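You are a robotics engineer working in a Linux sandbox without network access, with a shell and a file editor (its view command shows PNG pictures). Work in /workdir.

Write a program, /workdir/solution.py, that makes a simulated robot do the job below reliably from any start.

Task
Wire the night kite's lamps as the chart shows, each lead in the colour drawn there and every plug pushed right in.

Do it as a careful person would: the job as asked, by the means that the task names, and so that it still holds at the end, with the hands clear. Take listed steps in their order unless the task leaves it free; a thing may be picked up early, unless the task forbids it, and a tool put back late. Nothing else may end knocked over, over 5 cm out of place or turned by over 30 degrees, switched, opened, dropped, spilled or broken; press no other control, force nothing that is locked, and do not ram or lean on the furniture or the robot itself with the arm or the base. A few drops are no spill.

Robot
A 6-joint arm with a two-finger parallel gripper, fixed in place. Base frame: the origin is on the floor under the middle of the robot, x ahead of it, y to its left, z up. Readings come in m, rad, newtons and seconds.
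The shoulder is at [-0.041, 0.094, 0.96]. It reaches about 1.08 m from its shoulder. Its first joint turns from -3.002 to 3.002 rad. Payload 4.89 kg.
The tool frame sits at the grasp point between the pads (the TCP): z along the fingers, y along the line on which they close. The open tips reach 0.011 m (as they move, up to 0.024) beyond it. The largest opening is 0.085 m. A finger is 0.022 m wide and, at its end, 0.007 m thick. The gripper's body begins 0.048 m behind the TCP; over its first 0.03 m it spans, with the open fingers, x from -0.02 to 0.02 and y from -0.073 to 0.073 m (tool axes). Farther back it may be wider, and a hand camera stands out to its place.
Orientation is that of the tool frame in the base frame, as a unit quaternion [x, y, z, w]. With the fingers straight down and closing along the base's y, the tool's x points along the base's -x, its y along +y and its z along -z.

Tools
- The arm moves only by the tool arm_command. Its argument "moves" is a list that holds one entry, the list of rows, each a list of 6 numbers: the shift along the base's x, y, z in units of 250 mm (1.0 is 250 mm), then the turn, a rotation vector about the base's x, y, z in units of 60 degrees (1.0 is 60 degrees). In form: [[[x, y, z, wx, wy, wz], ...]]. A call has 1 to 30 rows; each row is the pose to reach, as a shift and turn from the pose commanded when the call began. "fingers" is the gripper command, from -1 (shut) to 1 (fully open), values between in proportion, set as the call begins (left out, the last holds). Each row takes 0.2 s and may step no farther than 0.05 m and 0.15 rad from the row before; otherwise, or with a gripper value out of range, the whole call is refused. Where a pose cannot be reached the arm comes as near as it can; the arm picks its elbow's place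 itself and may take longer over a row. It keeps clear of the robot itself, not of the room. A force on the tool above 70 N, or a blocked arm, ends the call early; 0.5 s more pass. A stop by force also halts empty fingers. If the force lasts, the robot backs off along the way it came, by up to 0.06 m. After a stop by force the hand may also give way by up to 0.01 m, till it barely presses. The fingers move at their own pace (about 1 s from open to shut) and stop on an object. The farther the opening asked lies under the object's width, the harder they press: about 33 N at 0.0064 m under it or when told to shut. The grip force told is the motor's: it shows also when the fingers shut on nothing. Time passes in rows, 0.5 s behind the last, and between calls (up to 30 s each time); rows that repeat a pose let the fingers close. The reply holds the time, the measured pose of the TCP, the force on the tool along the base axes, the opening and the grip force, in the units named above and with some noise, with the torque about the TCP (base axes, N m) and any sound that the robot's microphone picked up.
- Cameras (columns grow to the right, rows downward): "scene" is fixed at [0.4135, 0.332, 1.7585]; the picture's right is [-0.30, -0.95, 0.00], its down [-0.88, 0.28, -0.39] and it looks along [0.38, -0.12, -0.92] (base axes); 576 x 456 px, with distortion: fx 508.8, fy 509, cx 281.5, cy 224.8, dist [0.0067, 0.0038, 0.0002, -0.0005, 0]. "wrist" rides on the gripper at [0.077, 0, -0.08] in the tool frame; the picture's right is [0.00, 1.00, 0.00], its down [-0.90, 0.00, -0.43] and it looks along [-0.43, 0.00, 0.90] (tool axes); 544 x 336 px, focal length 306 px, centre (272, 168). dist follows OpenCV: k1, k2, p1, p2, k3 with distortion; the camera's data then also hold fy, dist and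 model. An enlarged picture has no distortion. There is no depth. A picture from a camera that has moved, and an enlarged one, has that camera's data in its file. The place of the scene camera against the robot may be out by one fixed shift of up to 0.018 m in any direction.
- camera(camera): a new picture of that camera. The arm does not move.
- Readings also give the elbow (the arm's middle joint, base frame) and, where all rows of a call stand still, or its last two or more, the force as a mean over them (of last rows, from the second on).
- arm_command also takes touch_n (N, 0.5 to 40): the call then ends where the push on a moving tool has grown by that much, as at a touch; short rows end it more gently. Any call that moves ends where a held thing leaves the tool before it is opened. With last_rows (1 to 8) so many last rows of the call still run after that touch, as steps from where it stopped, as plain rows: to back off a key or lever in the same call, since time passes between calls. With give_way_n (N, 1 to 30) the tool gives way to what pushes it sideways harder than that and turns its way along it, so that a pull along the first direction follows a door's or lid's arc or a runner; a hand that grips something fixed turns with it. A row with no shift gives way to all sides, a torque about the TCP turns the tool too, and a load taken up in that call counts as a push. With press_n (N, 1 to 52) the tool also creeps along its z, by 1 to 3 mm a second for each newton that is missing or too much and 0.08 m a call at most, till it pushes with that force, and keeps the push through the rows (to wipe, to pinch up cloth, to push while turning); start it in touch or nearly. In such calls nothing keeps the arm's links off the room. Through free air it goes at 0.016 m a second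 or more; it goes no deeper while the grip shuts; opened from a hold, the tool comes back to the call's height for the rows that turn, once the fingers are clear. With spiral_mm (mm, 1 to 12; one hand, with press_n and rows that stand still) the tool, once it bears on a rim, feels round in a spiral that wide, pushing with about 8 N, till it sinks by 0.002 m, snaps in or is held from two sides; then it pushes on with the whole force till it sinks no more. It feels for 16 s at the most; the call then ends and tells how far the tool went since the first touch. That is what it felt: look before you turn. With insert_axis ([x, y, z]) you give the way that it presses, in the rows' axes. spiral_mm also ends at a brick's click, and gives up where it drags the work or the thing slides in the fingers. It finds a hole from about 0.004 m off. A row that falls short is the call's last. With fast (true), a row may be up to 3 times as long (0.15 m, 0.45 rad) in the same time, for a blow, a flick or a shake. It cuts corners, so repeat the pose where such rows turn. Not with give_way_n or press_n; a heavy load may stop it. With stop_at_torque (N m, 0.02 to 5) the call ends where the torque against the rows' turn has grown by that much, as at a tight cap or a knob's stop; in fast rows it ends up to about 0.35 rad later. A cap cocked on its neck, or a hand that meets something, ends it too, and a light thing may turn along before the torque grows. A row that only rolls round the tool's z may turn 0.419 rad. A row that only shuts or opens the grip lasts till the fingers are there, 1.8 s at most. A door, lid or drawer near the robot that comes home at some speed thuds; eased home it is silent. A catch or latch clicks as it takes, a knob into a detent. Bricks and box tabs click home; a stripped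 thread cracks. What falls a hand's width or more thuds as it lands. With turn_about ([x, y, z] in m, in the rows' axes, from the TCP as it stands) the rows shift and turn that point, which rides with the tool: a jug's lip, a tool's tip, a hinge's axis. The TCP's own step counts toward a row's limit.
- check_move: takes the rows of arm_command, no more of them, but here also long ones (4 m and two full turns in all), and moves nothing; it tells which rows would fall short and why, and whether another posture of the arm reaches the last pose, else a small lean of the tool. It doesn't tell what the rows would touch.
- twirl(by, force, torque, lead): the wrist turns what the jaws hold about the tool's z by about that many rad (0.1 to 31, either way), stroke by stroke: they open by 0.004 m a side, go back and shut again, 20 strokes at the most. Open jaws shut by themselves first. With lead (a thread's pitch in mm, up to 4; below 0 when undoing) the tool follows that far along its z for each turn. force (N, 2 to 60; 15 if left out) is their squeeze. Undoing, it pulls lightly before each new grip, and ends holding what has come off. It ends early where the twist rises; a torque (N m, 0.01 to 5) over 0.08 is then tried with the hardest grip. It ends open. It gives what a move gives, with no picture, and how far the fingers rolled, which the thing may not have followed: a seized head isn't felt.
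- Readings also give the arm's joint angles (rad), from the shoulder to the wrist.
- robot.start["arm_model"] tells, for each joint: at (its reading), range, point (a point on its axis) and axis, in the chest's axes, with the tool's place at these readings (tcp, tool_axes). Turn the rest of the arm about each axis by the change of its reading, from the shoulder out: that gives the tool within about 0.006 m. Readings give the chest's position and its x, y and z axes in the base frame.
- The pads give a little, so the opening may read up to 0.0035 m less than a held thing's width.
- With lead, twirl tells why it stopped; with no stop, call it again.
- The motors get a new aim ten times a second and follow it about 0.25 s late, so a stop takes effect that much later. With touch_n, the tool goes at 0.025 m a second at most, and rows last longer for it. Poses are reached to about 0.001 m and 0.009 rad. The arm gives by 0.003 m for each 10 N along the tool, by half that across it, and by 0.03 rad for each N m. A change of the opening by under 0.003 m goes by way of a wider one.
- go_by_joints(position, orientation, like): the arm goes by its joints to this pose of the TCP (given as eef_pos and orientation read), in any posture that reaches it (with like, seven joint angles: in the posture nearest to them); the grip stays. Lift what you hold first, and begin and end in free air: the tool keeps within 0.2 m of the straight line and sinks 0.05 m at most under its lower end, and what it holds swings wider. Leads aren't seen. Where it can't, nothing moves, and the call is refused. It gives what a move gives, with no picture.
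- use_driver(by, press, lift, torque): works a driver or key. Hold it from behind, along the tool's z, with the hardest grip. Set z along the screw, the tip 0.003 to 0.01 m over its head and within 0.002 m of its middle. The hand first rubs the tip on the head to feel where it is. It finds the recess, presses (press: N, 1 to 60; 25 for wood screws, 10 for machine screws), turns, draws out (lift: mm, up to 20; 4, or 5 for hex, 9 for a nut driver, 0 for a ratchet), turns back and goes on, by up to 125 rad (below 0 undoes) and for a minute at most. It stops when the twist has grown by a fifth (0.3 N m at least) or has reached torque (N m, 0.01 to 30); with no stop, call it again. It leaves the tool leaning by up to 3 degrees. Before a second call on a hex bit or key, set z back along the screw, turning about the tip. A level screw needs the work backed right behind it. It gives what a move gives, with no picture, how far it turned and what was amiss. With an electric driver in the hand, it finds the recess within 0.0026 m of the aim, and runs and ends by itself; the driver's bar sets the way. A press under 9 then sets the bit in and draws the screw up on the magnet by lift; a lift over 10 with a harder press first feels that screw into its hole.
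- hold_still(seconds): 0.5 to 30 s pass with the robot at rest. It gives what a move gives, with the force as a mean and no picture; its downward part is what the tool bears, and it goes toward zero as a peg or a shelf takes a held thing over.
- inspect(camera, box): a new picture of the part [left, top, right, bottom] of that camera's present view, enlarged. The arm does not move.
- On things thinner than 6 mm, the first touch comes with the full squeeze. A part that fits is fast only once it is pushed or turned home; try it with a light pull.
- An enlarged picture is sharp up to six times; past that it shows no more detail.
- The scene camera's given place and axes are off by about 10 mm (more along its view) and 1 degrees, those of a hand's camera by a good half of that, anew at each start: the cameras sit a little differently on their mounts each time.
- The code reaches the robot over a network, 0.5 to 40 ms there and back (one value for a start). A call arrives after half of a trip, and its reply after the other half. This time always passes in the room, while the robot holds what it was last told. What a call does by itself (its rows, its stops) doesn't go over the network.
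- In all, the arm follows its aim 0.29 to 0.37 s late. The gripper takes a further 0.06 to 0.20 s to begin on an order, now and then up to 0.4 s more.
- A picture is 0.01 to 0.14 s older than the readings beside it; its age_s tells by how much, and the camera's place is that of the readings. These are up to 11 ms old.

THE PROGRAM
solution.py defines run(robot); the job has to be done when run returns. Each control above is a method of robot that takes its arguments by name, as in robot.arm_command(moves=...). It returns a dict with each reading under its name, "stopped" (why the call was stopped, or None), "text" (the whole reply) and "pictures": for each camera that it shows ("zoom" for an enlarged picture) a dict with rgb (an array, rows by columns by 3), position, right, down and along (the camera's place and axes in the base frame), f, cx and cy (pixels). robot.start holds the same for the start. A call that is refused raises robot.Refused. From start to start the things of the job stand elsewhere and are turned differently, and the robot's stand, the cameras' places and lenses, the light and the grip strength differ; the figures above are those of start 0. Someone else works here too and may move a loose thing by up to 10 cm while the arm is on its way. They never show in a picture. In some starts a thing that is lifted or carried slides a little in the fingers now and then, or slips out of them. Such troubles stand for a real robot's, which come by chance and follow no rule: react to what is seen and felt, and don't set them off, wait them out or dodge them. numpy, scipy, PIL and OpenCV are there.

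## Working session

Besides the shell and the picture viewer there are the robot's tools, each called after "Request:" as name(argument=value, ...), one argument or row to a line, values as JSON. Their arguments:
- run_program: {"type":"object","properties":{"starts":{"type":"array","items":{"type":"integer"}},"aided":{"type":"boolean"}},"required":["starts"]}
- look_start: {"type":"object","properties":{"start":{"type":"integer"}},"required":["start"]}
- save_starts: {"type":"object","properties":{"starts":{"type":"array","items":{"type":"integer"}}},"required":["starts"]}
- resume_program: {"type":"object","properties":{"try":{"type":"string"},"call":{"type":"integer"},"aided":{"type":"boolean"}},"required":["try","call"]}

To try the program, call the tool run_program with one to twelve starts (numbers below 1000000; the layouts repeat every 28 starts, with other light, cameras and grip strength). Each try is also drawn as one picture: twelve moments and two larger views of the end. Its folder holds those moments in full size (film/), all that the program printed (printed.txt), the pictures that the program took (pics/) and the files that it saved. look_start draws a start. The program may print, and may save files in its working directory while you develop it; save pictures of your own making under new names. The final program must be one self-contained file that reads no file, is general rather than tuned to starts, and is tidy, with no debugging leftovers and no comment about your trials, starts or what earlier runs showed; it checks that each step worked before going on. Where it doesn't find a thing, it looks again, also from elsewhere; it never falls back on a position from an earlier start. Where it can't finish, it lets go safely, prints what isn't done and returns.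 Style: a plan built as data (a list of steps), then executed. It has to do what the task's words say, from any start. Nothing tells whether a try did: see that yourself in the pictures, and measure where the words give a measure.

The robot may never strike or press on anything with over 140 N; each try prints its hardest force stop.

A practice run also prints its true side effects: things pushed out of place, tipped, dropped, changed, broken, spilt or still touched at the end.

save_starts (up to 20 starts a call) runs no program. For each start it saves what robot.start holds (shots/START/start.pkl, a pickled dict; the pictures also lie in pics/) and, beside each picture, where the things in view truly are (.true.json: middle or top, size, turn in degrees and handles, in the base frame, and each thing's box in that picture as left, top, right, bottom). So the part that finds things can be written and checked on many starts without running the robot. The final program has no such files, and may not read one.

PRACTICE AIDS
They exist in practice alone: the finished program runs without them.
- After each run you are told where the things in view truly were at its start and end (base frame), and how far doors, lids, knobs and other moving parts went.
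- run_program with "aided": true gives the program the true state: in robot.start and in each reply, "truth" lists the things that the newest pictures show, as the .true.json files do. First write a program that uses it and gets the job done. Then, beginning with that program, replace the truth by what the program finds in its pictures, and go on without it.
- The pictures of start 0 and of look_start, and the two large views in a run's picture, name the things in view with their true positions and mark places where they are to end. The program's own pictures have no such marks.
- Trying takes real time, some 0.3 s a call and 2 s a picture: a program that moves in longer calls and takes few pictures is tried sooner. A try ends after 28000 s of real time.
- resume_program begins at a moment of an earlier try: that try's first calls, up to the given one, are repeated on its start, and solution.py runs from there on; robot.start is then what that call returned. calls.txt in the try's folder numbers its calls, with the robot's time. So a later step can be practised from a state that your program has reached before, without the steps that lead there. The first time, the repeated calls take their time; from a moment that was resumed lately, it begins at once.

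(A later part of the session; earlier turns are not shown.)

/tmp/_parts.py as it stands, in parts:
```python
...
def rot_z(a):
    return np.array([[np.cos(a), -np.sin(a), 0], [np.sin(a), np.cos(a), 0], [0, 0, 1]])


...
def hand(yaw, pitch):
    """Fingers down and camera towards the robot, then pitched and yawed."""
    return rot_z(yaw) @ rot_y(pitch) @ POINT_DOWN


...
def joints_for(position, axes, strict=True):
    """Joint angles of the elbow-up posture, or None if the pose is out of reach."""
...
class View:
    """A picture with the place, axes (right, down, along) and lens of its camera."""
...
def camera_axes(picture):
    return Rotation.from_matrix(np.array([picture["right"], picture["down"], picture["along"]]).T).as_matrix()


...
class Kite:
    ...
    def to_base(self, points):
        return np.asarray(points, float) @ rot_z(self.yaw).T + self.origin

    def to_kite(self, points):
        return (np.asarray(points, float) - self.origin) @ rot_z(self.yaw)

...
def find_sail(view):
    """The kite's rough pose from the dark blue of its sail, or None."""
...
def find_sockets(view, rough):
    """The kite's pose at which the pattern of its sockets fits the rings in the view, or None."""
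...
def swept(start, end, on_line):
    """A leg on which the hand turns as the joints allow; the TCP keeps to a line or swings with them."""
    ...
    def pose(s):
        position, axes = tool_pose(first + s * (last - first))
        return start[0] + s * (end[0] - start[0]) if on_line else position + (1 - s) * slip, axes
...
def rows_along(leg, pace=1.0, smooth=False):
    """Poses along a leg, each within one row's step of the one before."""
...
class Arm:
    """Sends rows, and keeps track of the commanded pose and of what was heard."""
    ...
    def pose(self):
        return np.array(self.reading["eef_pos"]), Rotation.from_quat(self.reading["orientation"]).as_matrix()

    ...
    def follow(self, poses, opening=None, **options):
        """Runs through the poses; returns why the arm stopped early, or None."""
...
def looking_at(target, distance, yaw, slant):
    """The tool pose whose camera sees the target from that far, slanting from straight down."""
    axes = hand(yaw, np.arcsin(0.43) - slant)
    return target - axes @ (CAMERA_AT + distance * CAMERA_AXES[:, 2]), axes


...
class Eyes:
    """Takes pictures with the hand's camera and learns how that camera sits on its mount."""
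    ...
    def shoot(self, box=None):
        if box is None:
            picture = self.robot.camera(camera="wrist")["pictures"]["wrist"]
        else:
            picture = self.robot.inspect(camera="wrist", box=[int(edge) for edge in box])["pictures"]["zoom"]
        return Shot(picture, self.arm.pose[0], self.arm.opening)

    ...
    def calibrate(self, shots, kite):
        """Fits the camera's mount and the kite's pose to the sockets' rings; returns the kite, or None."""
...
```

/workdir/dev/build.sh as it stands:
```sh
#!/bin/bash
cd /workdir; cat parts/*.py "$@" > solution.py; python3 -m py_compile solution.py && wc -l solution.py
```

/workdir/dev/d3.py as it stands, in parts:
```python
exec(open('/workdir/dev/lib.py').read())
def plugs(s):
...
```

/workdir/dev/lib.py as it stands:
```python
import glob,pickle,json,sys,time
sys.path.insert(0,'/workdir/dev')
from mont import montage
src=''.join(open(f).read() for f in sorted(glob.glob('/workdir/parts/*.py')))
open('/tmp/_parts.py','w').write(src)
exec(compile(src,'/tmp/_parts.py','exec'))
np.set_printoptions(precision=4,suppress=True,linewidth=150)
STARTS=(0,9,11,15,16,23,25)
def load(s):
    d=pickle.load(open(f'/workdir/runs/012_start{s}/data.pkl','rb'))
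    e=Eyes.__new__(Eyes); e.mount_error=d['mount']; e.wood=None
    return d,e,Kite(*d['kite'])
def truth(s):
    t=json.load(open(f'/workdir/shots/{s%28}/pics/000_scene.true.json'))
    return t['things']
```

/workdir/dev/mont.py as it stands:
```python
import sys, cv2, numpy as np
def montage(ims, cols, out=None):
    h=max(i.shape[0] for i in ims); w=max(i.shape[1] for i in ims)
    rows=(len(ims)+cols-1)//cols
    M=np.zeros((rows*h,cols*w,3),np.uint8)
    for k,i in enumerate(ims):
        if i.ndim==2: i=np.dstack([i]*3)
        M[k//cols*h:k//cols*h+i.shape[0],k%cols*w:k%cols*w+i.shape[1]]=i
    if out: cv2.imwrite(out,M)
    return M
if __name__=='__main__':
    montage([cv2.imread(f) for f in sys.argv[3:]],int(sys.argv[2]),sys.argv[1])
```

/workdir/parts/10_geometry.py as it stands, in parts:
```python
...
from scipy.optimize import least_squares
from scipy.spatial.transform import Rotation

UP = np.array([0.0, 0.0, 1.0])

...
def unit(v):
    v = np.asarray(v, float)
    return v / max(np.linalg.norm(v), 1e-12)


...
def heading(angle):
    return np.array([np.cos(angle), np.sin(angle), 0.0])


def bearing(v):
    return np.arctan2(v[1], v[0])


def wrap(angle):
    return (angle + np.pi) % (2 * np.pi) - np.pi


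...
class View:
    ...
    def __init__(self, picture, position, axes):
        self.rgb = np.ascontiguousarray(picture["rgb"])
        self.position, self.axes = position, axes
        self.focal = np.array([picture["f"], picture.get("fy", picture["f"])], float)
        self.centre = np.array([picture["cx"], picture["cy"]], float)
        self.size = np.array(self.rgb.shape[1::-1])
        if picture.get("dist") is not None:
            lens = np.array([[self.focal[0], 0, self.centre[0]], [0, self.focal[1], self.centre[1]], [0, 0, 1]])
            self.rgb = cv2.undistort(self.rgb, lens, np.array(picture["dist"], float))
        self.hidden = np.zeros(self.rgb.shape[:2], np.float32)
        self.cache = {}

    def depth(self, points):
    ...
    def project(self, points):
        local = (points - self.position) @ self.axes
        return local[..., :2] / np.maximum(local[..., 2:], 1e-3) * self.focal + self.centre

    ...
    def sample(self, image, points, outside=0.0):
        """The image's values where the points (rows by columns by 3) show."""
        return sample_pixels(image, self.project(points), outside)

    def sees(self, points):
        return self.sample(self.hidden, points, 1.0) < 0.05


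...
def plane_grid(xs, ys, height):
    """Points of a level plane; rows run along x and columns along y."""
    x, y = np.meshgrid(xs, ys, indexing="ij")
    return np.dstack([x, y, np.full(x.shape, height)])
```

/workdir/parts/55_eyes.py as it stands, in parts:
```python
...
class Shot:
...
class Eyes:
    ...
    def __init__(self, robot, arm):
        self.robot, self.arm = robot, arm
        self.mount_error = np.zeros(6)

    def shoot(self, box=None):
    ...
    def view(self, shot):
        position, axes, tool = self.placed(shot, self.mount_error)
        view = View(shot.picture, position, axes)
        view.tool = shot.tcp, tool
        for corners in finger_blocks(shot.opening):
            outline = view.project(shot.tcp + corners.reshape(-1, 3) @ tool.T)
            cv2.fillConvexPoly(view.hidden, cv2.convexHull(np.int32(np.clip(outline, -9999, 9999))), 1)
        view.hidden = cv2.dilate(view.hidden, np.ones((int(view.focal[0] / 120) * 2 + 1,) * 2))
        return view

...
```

```bash
cd /workdir
cat > parts/30_plugs.py <<'E'


# ---------------------------------------------------------------- leads and their plugs

PLUG_RADIUS, BODY_HALF, PLUG_HALF, CABLE_RADIUS = 0.0065, 0.013, 0.023, 0.0018
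COLOURS = ("red", "yellow", "white", "green")
WOOD = np.array([160.0, 121.0, 74.0])


@dataclass
class Plug:
    """The middle of a plug's body and the direction in which its pin points."""
    colour: str
    centre: np.ndarray
    axis: np.ndarray
    match: float = 1.0

    def at(self, distance):
        return self.centre + distance * self.axis

    def in_frame(self, pose):
        return Plug(self.colour, (self.centre - pose[0]) @ pose[1], self.axis @ pose[1], self.match)

    def placed(self, pose):
        return Plug(self.colour, pose[0] + pose[1] @ self.centre, pose[1] @ self.axis, self.match)


def ramp(values, zero, one):
    return np.clip((values - zero) / (one - zero), 0, 1)


def white_balance(view):
    """Gains that give the table's wood its usual colour."""
    rgb = view.rgb.reshape(-1, 3).astype(float)
    wood = rgb[(rgb[:, 0] > 1.15 * rgb[:, 1]) & (rgb[:, 1] > 1.3 * rgb[:, 2]) & (rgb[:, 2] > 30)]
    return WOOD / np.median(wood, 0) if len(wood) > 2000 else np.ones(3)


def colour_map(view, colour):
    """For each pixel, from 0 to 1, how much it looks like a lead of that colour, or like wood."""
    if not view.cache:
        r, g, b = np.moveaxis(cv2.GaussianBlur(view.rgb.astype(np.float32), (0, 0), 0.6) * view.gains, 2, 0)
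        total, least, most = r + g + b + 12, np.minimum(np.minimum(r, g), b), np.maximum(np.maximum(r, g), b)
        maps = {"red": ramp((r - g) / total, 0.19, 0.34),
                "yellow": ramp((np.minimum(r, g) - b) / total, 0.175, 0.26),
                "white": ramp((most - least) / total, 0.17, 0.08) * ramp(least, 65, 115),
                "green": ramp((g - np.maximum(r, b)) / total, 0.01, 0.15),
                "wood": ramp((r - b) / total, 0.1, 0.16) * ramp((g - b) / total, 0.04, 0.08)}
        view.cache = {name: (values * (1 - view.hidden)).astype(np.float32) for name, values in maps.items()}
    return view.cache[colour]


def probes():
    """Places along and across a plug (mm) where its colour should and should not show, with weights."""
    groups = [(0.7, [(s, r) for s in (-11, -6, 0, 6, 11) for r in (-4.5, 0, 4.5)]),
              (0.3, [(s, 0) for s in (-16, -19, -22, -25, -28, -31)]),
              (-0.55, [(s, r) for s in (-11, -6, 0, 6, 11) for r in (-9, 9)]),
              (-0.2, [(s, r) for s in (-19, -23, -28) for r in (-6.5, 6.5)]),
              (-0.25, [(16, -5), (16, 5), (20, -5), (20, 5), (26, 0), (29, 0), (32, 0)])]
    return np.array([(s / 1000, r / 1000, weight / len(places)) for weight, places in groups for s, r in places]).T


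PROBE_ALONG, PROBE_ACROSS, PROBE_WEIGHT = probes()


def plug_match(view, colour, centres, axes):
    """How well each of many plug poses agrees with the view: about 1 at best."""
    across = np.cross(axes, centres - view.position)
    across /= np.linalg.norm(across, axis=1, keepdims=True) + 1e-9
    points = centres[:, None] + PROBE_ALONG[:, None] * axes[:, None] + PROBE_ACROSS[:, None] * across[:, None]
    return view.sample(colour_map(view, colour), points) @ PROBE_WEIGHT


def coverage(view, rays, plug, swell):
    """How much of each ray's pixel the plug's coloured parts cover."""
    to_plug = plug.centre - view.position
    cosine = rays @ plug.axis
    sine = np.sqrt(np.maximum(1 - cosine ** 2, 1e-4))
    aside = np.abs(rays @ np.cross(plug.axis, to_plug)) / sine
    along = (cosine * (rays @ to_plug) - plug.axis @ to_plug) / sine ** 2
    soft = max(0.00025, 0.8 * np.linalg.norm(to_plug) / view.focal[0])
    parts = [(0.0, BODY_HALF, PLUG_RADIUS, 1.0), (-0.0155, 0.0025, 0.0039, 1.0), (-0.0205, 0.0025, 0.0031, 1.0),
             (-0.026, 0.004, CABLE_RADIUS, 1.0), (0.0175, 0.005, 0.0026, 0.6 * (plug.colour == "white"))]
    free = 1.0
    for middle, half, radius, strength in parts:
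        end = (half - np.abs(along - middle)) * sine + np.abs(cosine) * np.sqrt(np.maximum(radius ** 2 - aside ** 2, 0))
        free = np.minimum(free, 1 - strength * expit((radius + swell - aside) / soft) * expit((end + swell) / soft))
    return 1 - free


def fit_plug(views, guess, sureness):
    """Fits the plug's outline to the views. Sureness weighs the guess: its x, y, z, then its tilt."""
    along, across = np.meshgrid(np.linspace(-0.029, 0.024, 54), np.linspace(-0.012, 0.012, 33))
    sides = np.linalg.svd(guess.axis[None])[2][1:]
    plug, values = guess, np.zeros(6)

    def trial(v):
        return Plug(guess.colour, guess.centre + v[:3], unit(guess.axis + v[3:5] @ sides / PLUG_HALF))

    def misfit(v):
        moved = trial(v)
        prior = np.r_[v[:3] * sureness[:3], (moved.axis - guess.axis)[2] * PLUG_HALF * sureness[3], v[3:5] * 100, v[5] * 2000]
        return np.concatenate([coverage(view, rays, moved, v[5]) - seen for view, rays, seen in patches] + [prior])

    for _ in range(2):
        patches = []
        for view in views:
            side = unit(np.cross(plug.axis, plug.centre - view.position))
            points = plug.centre + along[..., None] * plug.axis + across[..., None] * side
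            covered = sum(view.sample(colour_map(view, other), points) for other in COLOURS if other not in (plug.colour, "white"))
            keep = view.sees(points) & (covered < 0.3)
            rays = points[keep] - view.position
            patches.append((view, rays / np.linalg.norm(rays, axis=1, keepdims=True), view.sample(colour_map(view, plug.colour), points)[keep]))
        values = least_squares(misfit, values, x_scale=0.001, max_nfev=15, xtol=1e-3).x
        plug = trial(values)
    shares = []
    for view, rays, seen in patches:
        cover = coverage(view, rays, plug, values[5])
        shares.append((np.minimum(cover, seen).sum(), np.maximum(cover, seen).sum()))
    plug.match = sum(both for both, _ in shares) / max(sum(either for _, either in shares), 400)
    return plug


def blobs(view, colour, grid):
    """The points of a level millimetre grid at which something as thick as a plug shows."""
    smooth = cv2.GaussianBlur(view.sample(colour_map(view, colour), grid), (0, 0), 4.5)
    return list(grid[(smooth > 0.45) & (smooth == cv2.dilate(smooth, np.ones((15, 15))))])


def search_plug(views, colour, blob, rises=(0.0,), tilts=(0.0,)):
    """The best of many plug poses on the first view's line of sight to the blob."""
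    sight = blob - views[0].position
    spots = [blob + sight * rise / sight[2] for rise in rises]
    axes = [heading(yaw) * np.cos(tilt) + UP * np.sin(tilt) for yaw in np.radians(np.arange(0, 360, 10)) for tilt in tilts]
    centres = np.array([spot + shift * axis for spot in spots for axis in axes for shift in (-0.003, 0.0015, 0.006)])
    axes = np.tile(np.repeat(axes, 3, 0), (len(spots), 1))
    match = np.mean([plug_match(view, colour, centres, axes) for view in views], 0)
    best = match.argmax()
    return Plug(colour, centres[best], axes[best], match[best])
E
python3 - <<'E'
import re
p='/workdir/parts/10_geometry.py'; s=open(p).read()
s=s.replace("from scipy.spatial.transform import Rotation\n","from scipy.spatial.transform import Rotation\nfrom scipy.special import expit\n")
s=s.replace("        self.cache = {}\n","        self.gains, self.cache = np.ones(3), {}\n")
open(p,'w').write(s)
p='/workdir/parts/55_eyes.py'; s=open(p).read()
s=s.replace("        self.mount_error = np.zeros(6)\n","        self.mount_error, self.gains = np.zeros(6), np.ones(3)\n")
s=s.replace("        view.tool = shot.tcp, tool\n","        view.tool, view.gains = (shot.tcp, tool), self.gains\n")
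open(p,'w').write(s)
p='/workdir/dev/lib.py'; s=open(p).read()
s=s.replace("e.wood=None","e.gains=np.ones(3); e.gains=white_balance(e.view(Shot(**d['cal'][0])))")
s+='''
def draw_plug(im,v,p,col=(255,0,255),k=1):
    side=unit(np.cross(p.axis,p.centre-v.position))
    pts=[p.at(s)+r*side for s,r in [(.013,.0065),(-.013,.0065),(-.013,-.0065),(.013,-.0065),(.013,0),(.023,0),(.013,0)]]
    cv2.polylines(im,[np.int32(((v.project(np.array(pts))+.5)*k-.5)*16)],True,col,1,cv2.LINE_AA,4)
'''
open(p,'w').write(s)
E
cat > dev/d4.py <<'E'
exec(open('/workdir/dev/lib.py').read())
for s in STARTS:
    d,e,k=load(s); T=[t for t in truth(s) if t['name'].endswith('plug')]
    for pair,(x,y) in zip(d['close'],((0.05,-0.25),(-0.07,-0.29),(-0.06,0.28),(0.1,0.28))):
        if len(pair)<2: continue
        vs=[e.view(Shot(**sh)) for sh in pair]
        g=k.to_base(plane_grid(np.arange(-.07,.07,.001)+x,np.arange(-.07,.07,.001)+y,0.0065))
        for c in COLOURS:
            for b in blobs(vs[0],c,g):
                t0=time.time()
                p=search_plug(vs,c,b,np.arange(0,.04,.004),np.radians([0,-25,25]))
                if p.match<0.6: continue
                q=fit_plug(vs,p,np.array([10,10,10,10.]))
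                q1=fit_plug(vs[:1],search_plug(vs[:1],c,b),np.array([10,10,1e4,1e4]))
                tt=min(T,key=lambda t:np.linalg.norm(t['centre']-q.centre)); err=(q.centre-tt['centre'])*1000
                print(s,c[:3],f"m {p.match:.2f} {q.match:.2f} h {1000*(q.centre[2]-k.table):.1f} tilt {np.degrees(np.arcsin(q.axis[2])):.1f} err",np.round(err,1) if np.abs(err).max()<10 else '-', 'single',np.round((q1.centre-q.centre)*1000,1),f"{np.degrees(wrap(bearing(q1.axis)-bearing(q.axis))):.1f} t{time.time()-t0:.2f}")
E
python3 dev/d4.py
```

```text
0 red m 0.68 0.91 h 6.5 tilt 8.5 err [-0.1  1.   0.2] single [-0.  -0.3 -0. ] -4.1 t0.43
0 gre m 1.00 0.93 h 6.7 tilt -2.6 err [-0.3  0.5  0.4] single [ 0.  -0.2 -0.2] 0.3 t0.46
0 gre m 0.99 0.93 h 6.7 tilt -3.3 err [-0.2  0.8  0.4] single [ 0.1 -0.2 -0.2] 1.0 t0.41
0 whi m 0.95 0.89 h 5.7 tilt 2.7 err [ 0.1 -0.3 -0.6] single [ 0.1 -0.1  0.8] -0.3 t0.35
0 whi m 0.96 0.89 h 6.8 tilt 10.0 err [-0.4  0.2  0.5] single [ 0.4 -0.2 -0.3] -3.5 t0.33
0 yel m 1.00 0.93 h 6.1 tilt 0.9 err [ 0.  -0.3 -0.3] single [-0.3  0.2  0.4] 0.7 t0.40
0 gre m 0.94 0.92 h 7.5 tilt 7.5 err - single [ 0.5  0.3 -1. ] 4.6 t0.59
0 yel m 0.63 0.94 h 6.3 tilt 0.6 err [ 0.2 -0.2 -0.1] single [-0.1  0.1  0.2] 0.3 t0.47
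0 whi m 0.86 0.90 h 7.8 tilt -4.5 err [-0.3 -0.7  1.4] single [ 1.2 -0.1 -1.3] -2.9 t0.60
0 whi m 1.00 0.89 h 7.6 tilt -3.4 err [-0.3 -0.7  1.3] single [ 1.3 -0.  -1.1] -3.1 t0.46
9 red m 0.78 0.93 h 7.5 tilt -0.2 err [0.4 0.6 1.3] single [ 0.3 -0.4 -1. ] 0.2 t0.55
9 red m 1.00 0.93 h 8.2 tilt -4.0 err [-0.5 -0.5  1.1] single [ 0.6 -0.4 -1.7] 0.8 t0.40
9 gre m 1.00 0.93 h 8.2 tilt -0.3 err [-0.7 -0.4  2.1] single [ 0.8  0.  -1.7] -0.2 t0.35
9 whi m 0.99 0.90 h 8.3 tilt -5.7 err [ 0.1 -0.3  2.2] single [ 0.2 -0.2 -1.8] 0.2 t0.32
9 whi m 0.98 0.89 h 10.4 tilt 20.9 err [-0.9  0.3  4.2] single [ 1.1 -0.2 -3.9] -5.8 t0.27
9 yel m 0.84 0.90 h 7.4 tilt 0.5 err [0.1 0.3 1.3] single [ 0.3  0.1 -0.9] 0.1 t0.37
9 whi m 0.94 0.90 h 8.3 tilt 2.8 err [-0.9 -0.2  2.1] single [ 1.   0.1 -1.8] 1.1 t0.30
9 gre m 1.00 0.91 h 8.3 tilt 1.9 err - single [ 0.3  0.3 -1.8] 0.5 t0.33
9 gre m 1.00 0.91 h 8.4 tilt 1.3 err - single [ 0.7  0.3 -1.9] 0.5 t0.39
11 whi m 0.65 0.92 h 8.0 tilt 0.8 err [-0.4 -0.4  2.1] single [-0.1 -0.4 -1.5] 0.6 t0.33
11 whi m 1.00 0.90 h 8.4 tilt -2.5 err [ 0.  -0.8  2.4] single [ 0.5 -0.  -1.9] 1.2 t0.27
11 yel m 0.92 0.91 h 6.3 tilt -2.6 err [0.8 0.1 0.3] single [-0.1 -0.2  0.2] 0.1 t0.29
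11 yel m 0.94 0.91 h 6.1 tilt 0.5 err [ 0.4 -0.2  0.1] single [-0.1 -0.1  0.4] 0.1 t0.43
11 whi m 0.66 0.88 h 12.0 tilt 8.0 err [-1.1  1.9  6. ] single [ 1.8 -2.6 -5.5] 1.4 t0.66
11 gre m 0.97 0.92 h 7.0 tilt 1.8 err - single [ 0.1  0.1 -0.5] 0.0 t0.45
15 whi m 0.90 0.90 h 9.3 tilt 5.9 err [0.1 0.8 2.7] single [ 0.5 -0.8 -2.8] -2.0 t0.54
15 whi m 0.92 0.89 h 8.6 tilt -1.4 err [-0.6 -0.   1.9] single [ 0.9 -0.9 -2.1] 0.2 t0.46
15 yel m 0.96 0.92 h 6.3 tilt 0.3 err [ 0.4  0.1 -0.3] single [0.  0.  0.2] 0.1 t0.42
15 yel m 1.00 0.92 h 6.0 tilt -0.2 err [ 0.3  0.2 -0.6] single [-0.1 -0.   0.5] 0.2 t0.39
15 gre m 0.98 0.91 h 9.7 tilt 9.0 err - single [ 1.5  0.6 -3.2] 4.3 t0.44
15 whi m 0.95 0.90 h 8.1 tilt 1.9 err [-0.7 -0.4  1.5] single [ 1.   0.1 -1.6] 1.0 t0.42
15 whi m 0.96 0.88 h 8.7 tilt 2.7 err [-1.3 -0.5  2. ] single [ 1.7  0.3 -2.2] 1.9 t0.42
16 whi m 0.70 0.89 h 7.5 tilt 4.7 err [0.6 0.1 1.5] single [ 0.2 -0.7 -1. ] 1.0 t0.49
16 whi m 0.96 0.90 h 7.5 tilt 4.6 err [-0.  -0.1  0.5] single [ 0.6 -0.8 -1. ] -0.0 t0.54
16 gre m 1.00 0.93 h 7.9 tilt 4.4 err [0.  0.2 1.9] single [ 0.6 -0.2 -1.4] -1.3 t0.50
16 gre m 1.00 0.92 h 8.2 tilt -1.6 err [-0.  -0.3  2.2] single [ 1.  -0.1 -1.7] 0.6 t0.61
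16 yel m 1.00 0.93 h 6.1 tilt 0.1 err [0.6 0.1 0.1] single [-0.2 -0.   0.4] 0.2 t0.40
16 yel m 0.85 0.92 h 6.5 tilt 1.7 err [-0.4  0.6  0.5] single [ 0.  0. -0.] 1.0 t0.52
16 whi m 0.91 0.90 h 8.3 tilt 4.2 err [-1.  -1.3  2.3] single [ 1.   0.4 -1.8] 2.5 t0.46
16 whi m 0.70 0.89 h 8.2 tilt 4.0 err [-1.4 -0.9  2.2] single [ 1.4  0.3 -1.7] 3.1 t0.41
16 gre m 0.93 0.93 h 7.9 tilt 0.5 err - single [ 0.2 -0.3 -1.4] 0.0 t0.47
16 gre m 1.00 0.92 h 7.8 tilt 0.1 err - single [ 0.5 -0.3 -1.3] 0.3 t0.45
23 red m 1.00 0.93 h 6.4 tilt -0.7 err [-0.2  0.6  0.4] single [ 0.1 -0.   0.1] 0.2 t0.46
23 red m 0.84 0.92 h 6.3 tilt -0.6 err [-0.1  0.8  0.3] single [-0.  -0.   0.2] 0.5 t0.47
23 gre m 0.99 0.93 h 5.8 tilt 1.6 err [ 0.3  1.2 -0.2] single [ 0.1 -0.1  0.7] -0.1 t0.48
23 whi m 1.00 0.90 h 7.5 tilt -5.3 err [-0.4  1.2  1.5] single [ 0.4 -0.4 -1. ] 0.4 t0.42
23 gre m 0.66 0.92 h 6.2 tilt -0.1 err [0.2 0.7 0.2] single [-0.1 -0.   0.3] 0.2 t0.55
23 yel m 0.62 0.92 h 6.8 tilt -0.2 err [0.1 0.9 0.8] single [ 0.1  0.1 -0.3] 0.2 t0.45
23 yel m 1.00 0.93 h 6.8 tilt 0.3 err [-0.5  0.3  0.8] single [ 0.1  0.1 -0.3] 0.2 t0.43
23 whi m 0.98 0.90 h 8.4 tilt 1.6 err [-1.1 -0.6  1.5] single [ 1.   0.1 -1.9] 0.6 t0.50
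23 whi m 0.84 0.90 h 8.4 tilt 3.2 err [-0.9 -0.2  2.4] single [ 1.6  0.1 -1.9] 1.2 t0.50
23 gre m 0.70 0.91 h 7.4 tilt 1.3 err - single [ 0.3 -0.2 -0.9] 0.5 t0.48
25 gre m 1.00 0.92 h 7.9 tilt -3.6 err [-0.7  0.4  2. ] single [ 0.6 -0.3 -1.4] 1.3 t0.51
25 gre m 0.92 0.92 h 9.7 tilt 23.3 err [-1.6  0.4  3.7] single [ 2.1 -0.2 -3.2] -12.5 t0.44
25 whi m 0.99 0.90 h 8.3 tilt 6.4 err [0.5 0.9 2.4] single [ 0.3 -0.9 -1.8] 1.0 t0.40
25 whi m 1.00 0.90 h 7.9 tilt 5.7 err [-0.4  0.7  1.9] single [ 0.5 -0.7 -1.4] -0.4 t0.31
25 yel m 0.93 0.93 h 6.2 tilt 1.0 err [0.3 0.1 0.3] single [-0.2 -0.2  0.3] 0.4 t0.53
25 yel m 0.97 0.93 h 6.0 tilt 0.1 err [ 0.2 -0.2  0.1] single [-0.3 -0.1  0.5] 0.2 t0.37
25 whi m 1.00 0.91 h 7.5 tilt -3.9 err [-0.1 -0.5  1.5] single [ 0.1 -0.2 -1. ] -0.5 t0.46
25 whi m 1.00 0.90 h 7.3 tilt -3.4 err [-0.4  0.1  1.4] single [ 0.3 -0.1 -0.9] -1.1 t0.59
25 whi m 0.78 0.86 h 11.6 tilt 5.3 err - single [-1.6  0.1 -5.1] -3.8 t0.66
```

```bash
cd /workdir && sed -i 's/self.centre = np.array(\[picture\["cx"\], picture\["cy"\]\], float)/self.centre = np.array([picture["cx"], picture["cy"]], float) - 0.5/' parts/10_geometry.py && cat > dev/d4.py <<'E'
exec(open('/workdir/dev/lib.py').read())
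for s in STARTS:
    d,e,k=load(s); T=[t for t in truth(s) if t['name'].endswith('plug')]
    k=e.calibrate([Shot(**x) for x in d['cal']],k)
    row=[]
    for pair,(x,y) in zip(d['close'],((0.05,-0.25),(-0.07,-0.29),(-0.06,0.28),(0.1,0.28))):
        if len(pair)<2: continue
        vs=[e.view(Shot(**sh)) for sh in pair]
        g=k.to_base(plane_grid(np.arange(-.07,.07,.001)+x,np.arange(-.07,.07,.001)+y,0.0065))
        hs=[]
        for c in COLOURS:
            for b in blobs(vs[0],c,g):
                p=search_plug(vs,c,b,np.arange(0,.04,.004),np.radians([0,-25,25]))
                if p.match<0.9: continue
                q=fit_plug(vs,p,np.array([10,10,10,10.]))
                hs.append(f"{c[0]}{1000*(q.centre[2]-k.table):.1f}/{np.degrees(np.arcsin(q.axis[2])):.0f}")
        row.append(f"[{np.degrees(np.arccos(vs[0].axes[:,2]@vs[1].axes[:,2])):.0f}] "+' '.join(hs))
    print(s,round(k.table,4),e.mount_error*1000,' | '.join(row))
print({k:v for k,v in pair[0]['picture'].items() if k!='rgb'}, pair[0]['tcp'])
E
python3 dev/d4.py
```

```text
0 0.7397 [-4.8062  1.7575  4.19    2.0257 -7.6017 -6.4629] [23] g6.0/-3 g8.9/17 | [22] w7.3/10 w7.0/10 | [28] y5.3/1 g6.9/9 | [47] w7.4/-4
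9 0.7399 [  8.1713  -2.6761  -9.4398 -10.0491   4.5131   1.7211] [23] r8.0/-4 g7.2/0 | [23] w7.4/-3 w9.2/21 | [23]  | [23] w7.6/3 g7.3/2 g7.4/2
11 0.74 [-6.3866  2.3957 -2.7478 10.8522  0.4546 -5.0122] [22]  | [22] w8.3/-2 | [22] y5.5/-2 y5.3/0 | [22] g6.3/1
15 0.7394 [-2.167   2.9171  8.4843 -6.6208  1.2476 -3.2201] [23]  | [23]  | [23] y5.6/0 y5.4/0 g8.7/9 | [29] w7.5/2 w7.9/3
16 0.74 [ 1.9723  1.4255  2.6355  3.6935  0.0522 -5.3933] [23]  | [22] w7.6/5 g7.3/5 g7.4/-1 | [22] y5.4/-0 | [28] w7.6/4 g7.2/1 g7.1/0
23 0.74 [-1.6622  1.5564 -1.2027  3.6463  2.7008 -5.8886] [23] r5.9/-1 g5.7/2 | [22] w7.3/-6 | [22] y6.2/0 | [22] w7.7/2
25 0.7401 [ 1.6313  4.2632 -1.3635  5.5608 -0.9732  4.9071] [23] g7.2/-3 g9.3/22 | [22] w8.3/6 w7.9/5 | [22] y5.6/1 y5.5/1 | [28] w7.0/-4 w6.9/-4
{'position': array([0.6805, 0.5589, 0.9575]), 'right': array([-0.0118,  0.9999, -0.0037]), 'down': array([0.9089, 0.0122, 0.4168]), 'along': array([ 0.4168,  0.0016, -0.909 ]), 'f': 612.2, 'cx': 272.0, 'cy': 196.0, 'age_s': 0.024} [0.7563 0.5604 0.8769]
```

```bash
cd /workdir && cat > dev/d1.py <<'E'
exec(open('/workdir/dev/lib.py').read())
ims=[]
for s in (0,9,23):
    d,e,k=load(s); ims.append(d['scene']['rgb'][...,::-1])
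for s in (0,9,23):
    d,e,k=load(s); ims.append(d['cal'][2]['picture']['rgb'][...,::-1])
montage(ims,3,'v/a.png')
for s in range(28):
    for t in truth(s):
        if not t['name'].endswith(('plug','lead')) and s%4==0: print(s,t)
E
python3 dev/d1.py
```

```text
(no output)
```

View /workdir/v/a.png

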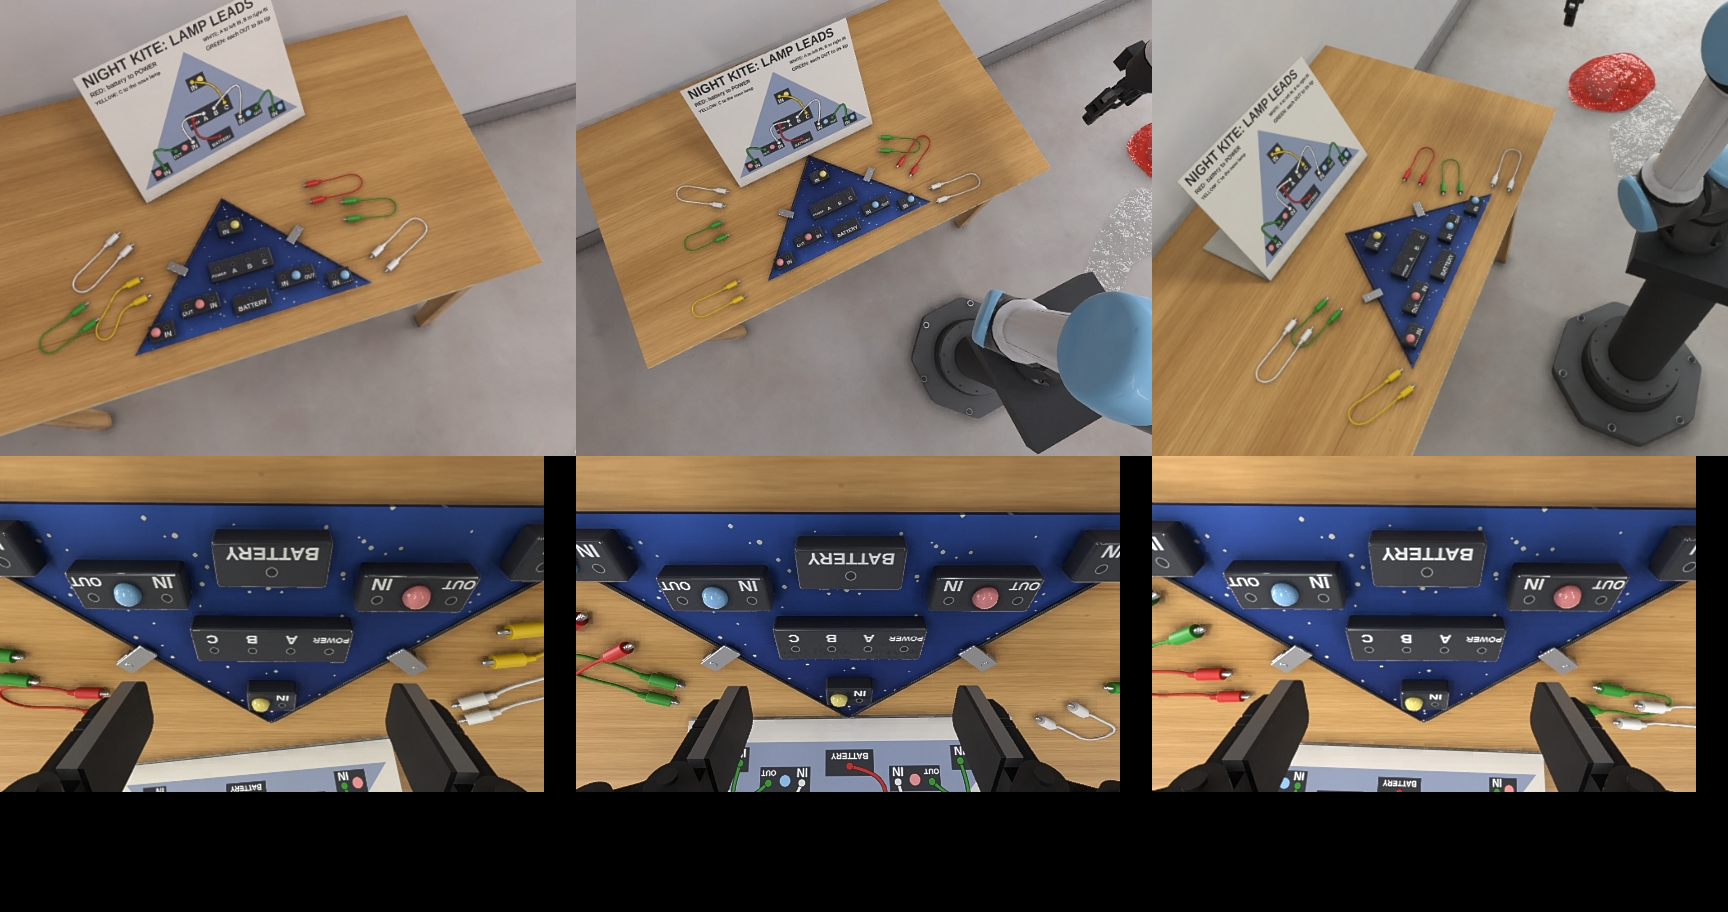

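```bash
cd /workdir && cat > dev/d5.py <<'E'
exec(open('/workdir/dev/lib.py').read())
from scipy.sparse.csgraph import dijkstra
from scipy.sparse import coo_matrix
from scipy.spatial import cKDTree
for s in STARTS:
    d,e,k=load(s); k=e.calibrate([Shot(**x) for x in d['cal']],k); row=[]
    for side,t in ((1,d['survey'][0]),(-1,d['survey'][2])):
        vs=[e.view(Shot(**x)) for x in t[1:]]; w=e.view(Shot(**t[0]))
        g=k.to_base(plane_grid(np.arange(-.19,.35,.001),side*np.arange(.15,.55,.001),0.003))
        for c in COLOURS:
            m=np.max([v.sample(colour_map(v,c),g) for v in vs],0)
            g6=g+[0,0,.0035]
            ps=[search_plug([w],c,b) for b in blobs(w,c,g6)]; ps=[p for p in ps if p.match>0.6]
            if len(ps)!=2: continue
            pts=g[cv2.dilate(m,np.ones((2,2)))>0.3][:,:2]; tr=cKDTree(pts)
            D=tr.sparse_distance_matrix(tr,0.0055)
            i,j=[tr.query(p.centre[:2])[1] for p in ps]
            row.append(f"{'LR'[side<0]}{c[0]} {1000*dijkstra(D,indices=i)[j]:.0f}")
    print(s,'  '.join(row))
E
python3 dev/d5.py
cat > dev/collect.py <<'E'

import pickle
def run(robot):
    arm=Arm(robot); eyes=Eyes(robot,arm); out={}
    def go(pose,**k):
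        if joints_for(*pose) is None: print('unreach'); return False
        arm.follow(rows_along(swept(arm.aim,pose,False))+[pose]*2,**k); return True
    go((np.array([0.45,-0.25,1.1]),hand(0,0)))
    p=robot.camera(camera='scene')['pictures']['scene']; out['scene']=p
    k=find_sail(View(p,p['position'],camera_axes(p)))
    go(looking_at(k.to_base([0.0,0,0.02]),0.33,0,np.radians(10)))
    shots=[eyes.shoot()]; v=eyes.view(shots[0]); k=find_sail(v); k=find_sockets(v,k)
    for d,yaw,sl in [(0.26,70,25),(0.24,0,45),(0.26,-70,25),(0.2,0,10)]:
        if go(looking_at(k.to_base([-0.03,0,0.02]),d,np.radians(yaw),np.radians(sl))): shots.append(eyes.shoot())
    k=eyes.calibrate(shots,k); out['cal']=[vars(s) for s in shots]; out['kite']=(k.origin,k.yaw); out['mount']=eyes.mount_error
    go(looking_at(k.to_base([0.27,0,0.17]),0.5,0,np.radians(62)))
    out['chart']=[vars(eyes.shoot(b)) for b in (None,[136,40,408,208])]
    for sl in (10,15,20,25,30,35):
        pose=looking_at(k.to_base([0.07,0,0]),0.62,0,np.radians(sl))
        if joints_for(*pose) is not None: break
    print(sl)
    go(pose,opening=0)
    out['survey']=[vars(eyes.shoot(b)) for b in ([0,0,272,168],[272,0,544,168],[0,168,272,336],[272,168,544,336])]
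    pickle.dump(out,open('data.pkl','wb'))
E
dev/build.sh dev/collect.py
```

```text
0 Ly 249  Lw 271  Lg 215  Rr 237  Rw 264  Rg 218
9 Ly 251  Lw 262  Lg 214  Rr 238  Rw 267  Rg 219
11 Ly 249  Lw 267  Lg 218  Rr 238  Rw 266  Rg 216
15 Ly 253  Lw 262  Lg 216  Rr 236  Rg 216
16 Ly 250  Lw 262  Rr 237  Rw 267  Rg 220
23 Ly 251  Lg 214  Rr 238
25 Ly 248  Lw 267  Rr 236  Rw 266  Rg 217
636 solution.py
```

Request:
run_program(
  starts=[11,13,20,25],
  aided=true,
)

```text
start 11: the program ran to its end; ended at 30 s after 20 calls; force stops 0; side effects: none; picture: runs/013_start11/film.png
truly, at the start (base frame, m): red lead middle [0.764, -0.126, 0.742]; red plug middle [0.767, -0.054, 0.746], turned 120.0 degrees; red plug middle [0.807, -0.068, 0.746], turned 70.0 degrees; yellow lead middle [0.568, 0.624, 0.742]; yellow plug middle [0.519, 0.565, 0.746], turned -8.0 degrees; yellow plug middle [0.558, 0.549, 0.746], turned 138.0 degrees; white lead middle [0.621, -0.076, 0.742]; white plug middle [0.574, -0.016, 0.746], turned -161.0 degrees; white plug middle [0.611, 0.005, 0.746], turned 48.0 degrees; white lead middle [0.685, 0.496, 0.742]; white plug middle [0.685, 0.418, 0.746], turned 52.0 degrees; white plug middle [0.725, 0.428, 0.746], turned -180.0 degrees; green lead middle [0.695, -0.177, 0.742]; green plug middle [0.652, -0.127, 0.746], turned -165.0 degrees; green plug middle [0.69, -0.111, 0.746], turned 45.0 degrees; green lead middle [0.724, 0.622, 0.742]
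truly, at the end (base frame, m): red lead middle [0.764, -0.126, 0.742]; red plug middle [0.767, -0.054, 0.746], turned 120.0 degrees; red plug middle [0.807, -0.068, 0.746], turned 70.0 degrees; yellow lead middle [0.568, 0.624, 0.742]; yellow plug middle [0.519, 0.565, 0.746], turned -8.0 degrees; yellow plug middle [0.558, 0.549, 0.746], turned 138.0 degrees; white lead middle [0.621, -0.076, 0.742]; white plug middle [0.574, -0.016, 0.746], turned -161.0 degrees; white plug middle [0.611, 0.005, 0.746], turned 48.0 degrees; white lead middle [0.685, 0.496, 0.742]; white plug middle [0.685, 0.418, 0.746], turned 52.0 degrees; white plug middle [0.725, 0.428, 0.746], turned -180.0 degrees; green lead middle [0.695, -0.177, 0.742]; green plug middle [0.652, -0.127, 0.746], turned -165.0 degrees; green plug middle [0.69, -0.111, 0.746], turned 45.0 degrees; green lead middle [0.724, 0.622, 0.742]
10

start 13: the program ran to its end; ended at 30 s after 20 calls; force stops 0; side effects: none; picture: runs/013_start13/film.png
truly, at the start (base frame, m): red lead middle [0.722, 0.114, 0.742]; red plug middle [0.711, 0.185, 0.746], turned 19.0 degrees; red plug middle [0.752, 0.179, 0.746], turned 37.0 degrees; yellow lead middle [0.652, 0.69, 0.742]; yellow plug middle [0.62, 0.621, 0.746], turned 6.0 degrees; yellow plug middle [0.661, 0.615, 0.746], turned 152.0 degrees; white lead middle [0.668, 0.098, 0.742]; white plug middle [0.626, 0.164, 0.746], turned -177.0 degrees; white plug middle [0.666, 0.176, 0.746], turned 20.0 degrees; white lead middle [0.807, 0.645, 0.742]; white plug middle [0.76, 0.582, 0.746], turned 18.0 degrees; white plug middle [0.799, 0.567, 0.746], turned 143.0 degrees; green lead middle [0.634, 0.004, 0.742]; green plug middle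 [0.604, 0.063, 0.746], turned 160.0 degrees; green plug middle [0.646, 0.07, 0.746], turned 28.0 degrees; green lead middle [0.568, 0.739, 0.742]
truly, at the end (base frame, m): red lead middle [0.722, 0.114, 0.742]; red plug middle [0.711, 0.185, 0.746], turned 19.0 degrees; red plug middle [0.752, 0.179, 0.746], turned 37.0 degrees; yellow lead middle [0.652, 0.69, 0.742]; yellow plug middle [0.62, 0.621, 0.746], turned 6.0 degrees; yellow plug middle [0.661, 0.615, 0.746], turned 152.0 degrees; white lead middle [0.668, 0.098, 0.742]; white plug middle [0.626, 0.164, 0.746], turned -177.0 degrees; white plug middle [0.666, 0.176, 0.746], turned 20.0 degrees; white lead middle [0.807, 0.645, 0.742]; white plug middle [0.76, 0.582, 0.746], turned 18.0 degrees; white plug middle [0.799, 0.567, 0.746], turned 143.0 degrees; green lead middle [0.634, 0.004, 0.742]; green plug middle [0.604, 0.063, 0.746], turned 160.0 degrees; green plug middle [0.646, 0.07, 0.746], turned 28.0 degrees; green lead middle [0.568, 0.739, 0.742]
15

start 20: the program ran to its end; ended at 33 s after 20 calls; force stops 0; side effects: none; picture: runs/013_start20/film.png
truly, at the start (base frame, m): red lead middle [0.82, 0.024, 0.742]; red plug middle [0.786, 0.088, 0.746], turned 151.0 degrees; red plug middle [0.828, 0.095, 0.746], turned 101.0 degrees; yellow lead middle [0.725, 0.604, 0.742]; yellow plug middle [0.707, 0.529, 0.746], turned 17.0 degrees; yellow plug middle [0.748, 0.531, 0.746], turned 163.0 degrees; white lead middle [0.672, 0.062, 0.742]; white plug middle [0.674, 0.131, 0.746], turned 168.0 degrees; white plug middle [0.716, 0.132, 0.746], turned 13.0 degrees; white lead middle [0.745, 0.761, 0.742]; white plug middle [0.762, 0.684, 0.746], turned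 68.0 degrees; white plug middle [0.799, 0.704, 0.746], turned -167.0 degrees; green lead middle [0.679, -0.03, 0.742]; green plug middle [0.682, 0.036, 0.746], turned 156.0 degrees; green plug middle [0.721, 0.021, 0.746], turned 2.0 degrees; green lead middle [0.801, 0.585, 0.742]
truly, at the end (base frame, m): red lead middle [0.82, 0.024, 0.742]; red plug middle [0.786, 0.088, 0.746], turned 151.0 degrees; red plug middle [0.828, 0.095, 0.746], turned 101.0 degrees; yellow lead middle [0.725, 0.604, 0.742]; yellow plug middle [0.707, 0.529, 0.746], turned 17.0 degrees; yellow plug middle [0.748, 0.531, 0.746], turned 163.0 degrees; white lead middle [0.672, 0.062, 0.742]; white plug middle [0.674, 0.131, 0.746], turned 168.0 degrees; white plug middle [0.716, 0.132, 0.746], turned 13.0 degrees; white lead middle [0.745, 0.761, 0.742]; white plug middle [0.762, 0.684, 0.746], turned 68.0 degrees; white plug middle [0.799, 0.704, 0.746], turned -167.0 degrees; green lead middle [0.679, -0.03, 0.742]; green plug middle [0.682, 0.036, 0.746], turned 156.0 degrees; green plug middle [0.721, 0.021, 0.746], turned 2.0 degrees; green lead middle [0.801, 0.585, 0.742]
15

start 25: the program ran to its end; ended at 31 s after 20 calls; force stops 0; side effects: none; picture: runs/013_start25/film.png
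truly, at the start (base frame, m): red lead middle [0.918, -0.107, 0.742]; red plug middle [0.87, -0.054, 0.746], turned 165.0 degrees; red plug middle [0.908, -0.036, 0.746], turned 115.0 degrees; yellow lead middle [0.631, 0.596, 0.742]; yellow plug middle [0.595, 0.541, 0.746], turned -27.0 degrees; yellow plug middle [0.629, 0.517, 0.746], turned 134.0 degrees; white lead middle [0.613, -0.111, 0.742]; white plug middle [0.556, -0.056, 0.746], turned -165.0 degrees; white plug middle [0.593, -0.035, 0.746], turned 71.0 degrees; white lead middle [0.732, 0.585, 0.742]; white plug middle [0.75, 0.508, 0.746], turned 43.0 degrees; white plug middle [0.786, 0.529, 0.746], turned -157.0 degrees; green lead middle [0.754, -0.036, 0.742]; green plug middle [0.744, 0.03, 0.746], turned 151.0 degrees; green plug middle [0.785, 0.023, 0.746], turned 15.0 degrees; green lead middle [0.652, 0.685, 0.742]
truly, at the end (base frame, m): red lead middle [0.918, -0.107, 0.742]; red plug middle [0.87, -0.054, 0.746], turned 165.0 degrees; red plug middle [0.908, -0.036, 0.746], turned 115.0 degrees; yellow lead middle [0.631, 0.596, 0.742]; yellow plug middle [0.595, 0.541, 0.746], turned -27.0 degrees; yellow plug middle [0.629, 0.517, 0.746], turned 134.0 degrees; white lead middle [0.613, -0.111, 0.742]; white plug middle [0.556, -0.056, 0.746], turned -165.0 degrees; white plug middle [0.593, -0.035, 0.746], turned 71.0 degrees; white lead middle [0.732, 0.585, 0.742]; white plug middle [0.75, 0.508, 0.746], turned 43.0 degrees; white plug middle [0.786, 0.529, 0.746], turned -157.0 degrees; green lead middle [0.754, -0.036, 0.742]; green plug middle [0.744, 0.03, 0.746], turned 151.0 degrees; green plug middle [0.785, 0.023, 0.746], turned 15.0 degrees; green lead middle [0.652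, 0.685, 0.742]
15
```

```bash
cd /workdir
cat >> dev/lib.py <<'E'
def load13(s):
    d=pickle.load(open(f'/workdir/runs/013_start{s}/data.pkl','rb'))
    e=Eyes.__new__(Eyes); e.mount_error=d['mount']; e.gains=np.ones(3); e.gains=white_balance(e.view(Shot(**d['cal'][0])))
    return d,e,Kite(*d['kite'])
E
cat > dev/d1.py <<'E'
exec(open('/workdir/dev/lib.py').read())
ims=[]
for s in (11,20,25):
    d,e,k=load13(s); ims+=[x['picture']['rgb'][...,::-1] for x in d['chart']]
    ims.append(cv2.resize(montage([x['picture']['rgb'][...,::-1] for x in d['survey']],2),None,fx=.5,fy=.5,interpolation=cv2.INTER_AREA))
montage(ims,3,'v/a.png')
E
python3 dev/d1.py
```

```text
(no output)
```

View /workdir/v/a.png

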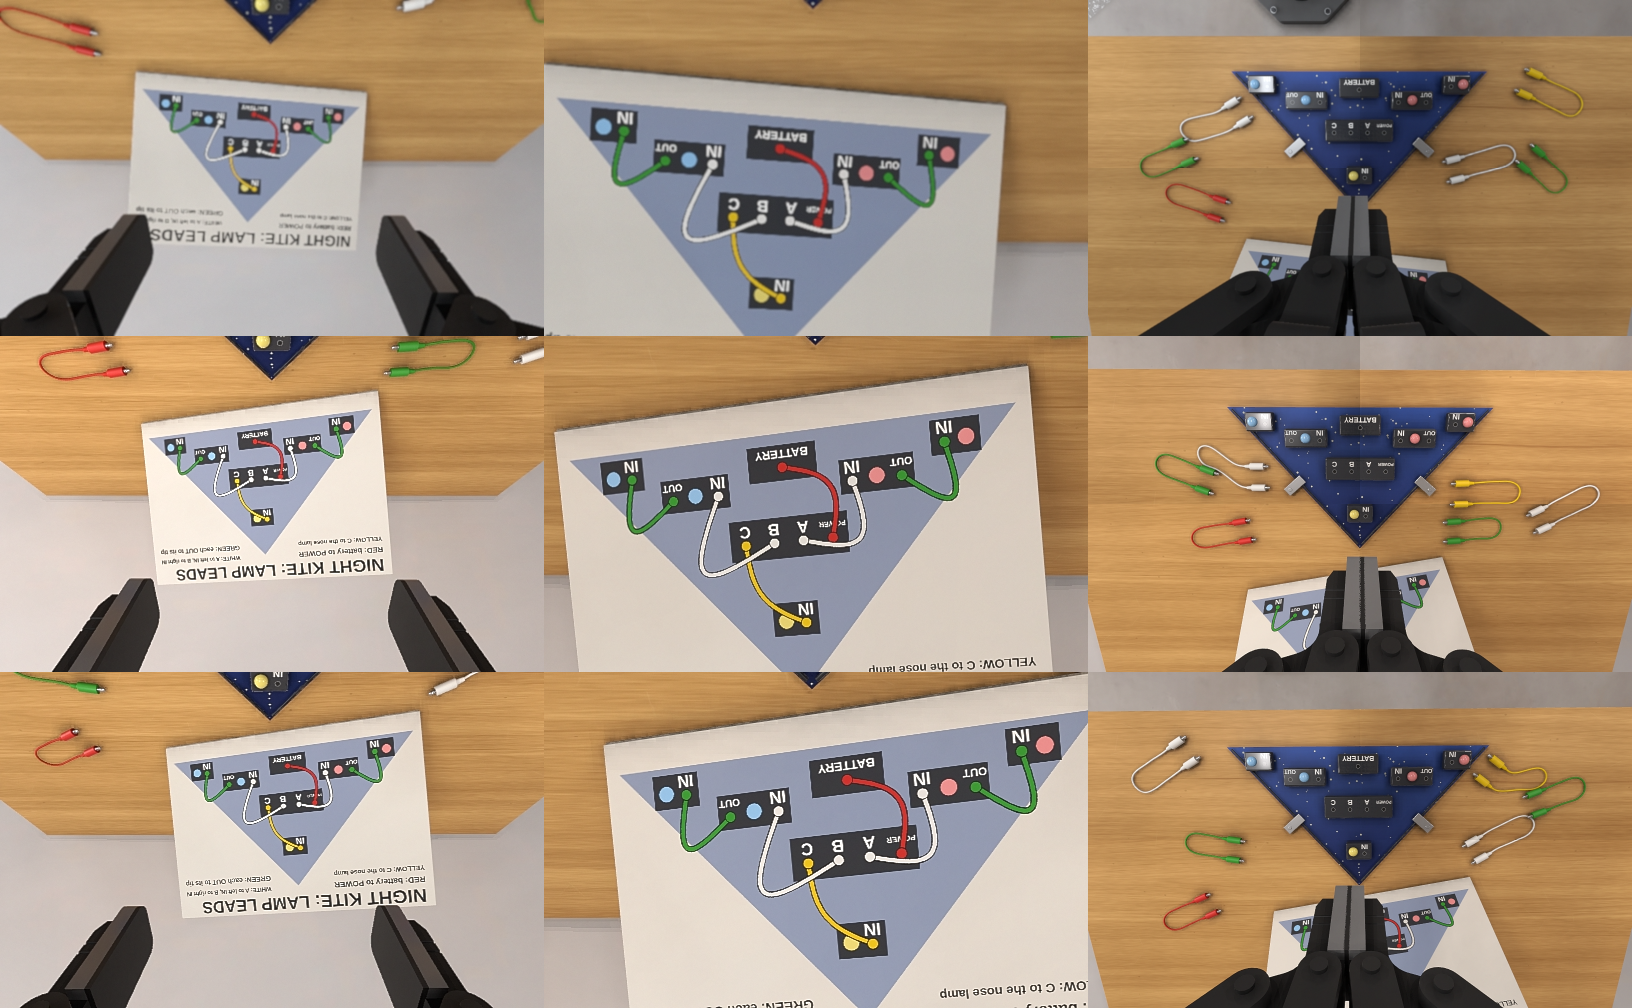

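```bash
cd /workdir && cat > dev/d6.py <<'E'
exec(open('/workdir/dev/lib.py').read())
def tri(v):
    r,g,b=np.moveaxis(cv2.GaussianBlur(v.rgb.astype(np.float32),(0,0),.7)*v.gains,2,0)
    m=((b>1.2*r)&(b<1.9*r)&(r>70)).astype(np.uint8)
    c=max(cv2.findContours(m,cv2.RETR_EXTERNAL,cv2.CHAIN_APPROX_NONE)[0],key=cv2.contourArea)
    t=cv2.minEnclosingTriangle(c.astype(np.float32))[1].reshape(3,2); a=t[:,1].argmax(); rest=np.delete(t,a,0)
    return np.vstack([t[a],rest[np.argsort(-rest[:,0])]])
# card corners clicked (foot left(+y), foot right, top left, top right) in montage px
C={11:[(367,93),(136,71),(356,250),None],20:[(378,391-336),(141,423-336),(392,573-336),(158,584-336)],25:[(420,711-672),(166,748-672),(436,904-672),(183,918-672)]}
for s in C:
    d,e,k=load13(s); v=e.view(Shot(**d['chart'][0])); t=tri(v)
    def card(p,uv):
        return np.array([[p[0],p[1],k.table]+rot_z(p[2])@np.array([b*np.sin(p[3]),a,b*np.cos(p[3])]) for a,b in uv])
    def f(p):
        w,h=p[4:6]; uv=[(w/2,0),(-w/2,0),(w/2,h),(-w/2,h)]
        r=[v.project(card(p,[u]))[0]-c for u,c in zip(uv,C[s]) if c is not None]
        r+=list(v.project(card(p,[(0,p[6]+p[8]),(p[7],p[6]),(-p[7],p[6])]))-t)
        return np.concatenate(r)
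    r=least_squares(f,[k.origin[0]+.2,k.origin[1],0,.4,.42,.3,.03,.2,.22]); print(s,k.to_kite([*r.x[:2],0])[:2],r.x[2:],np.abs(r.fun).max())
E
python3 dev/d6.py
```

```text
11 [ 0.2499 -0.0173] [-0.0116  0.8342  0.4255  0.3592  0.1166  0.1321  0.1605] 24.65307272446904
20 [0.2232 0.008 ] [0.0421 0.5086 0.4131 0.3016 0.0872 0.0295 0.1529] 29.36724003198401
25 [0.1887 0.0247] [0.1789 0.5281 0.4258 0.3039 0.0908 0.1411 0.1623] 0.3770579696794698
```

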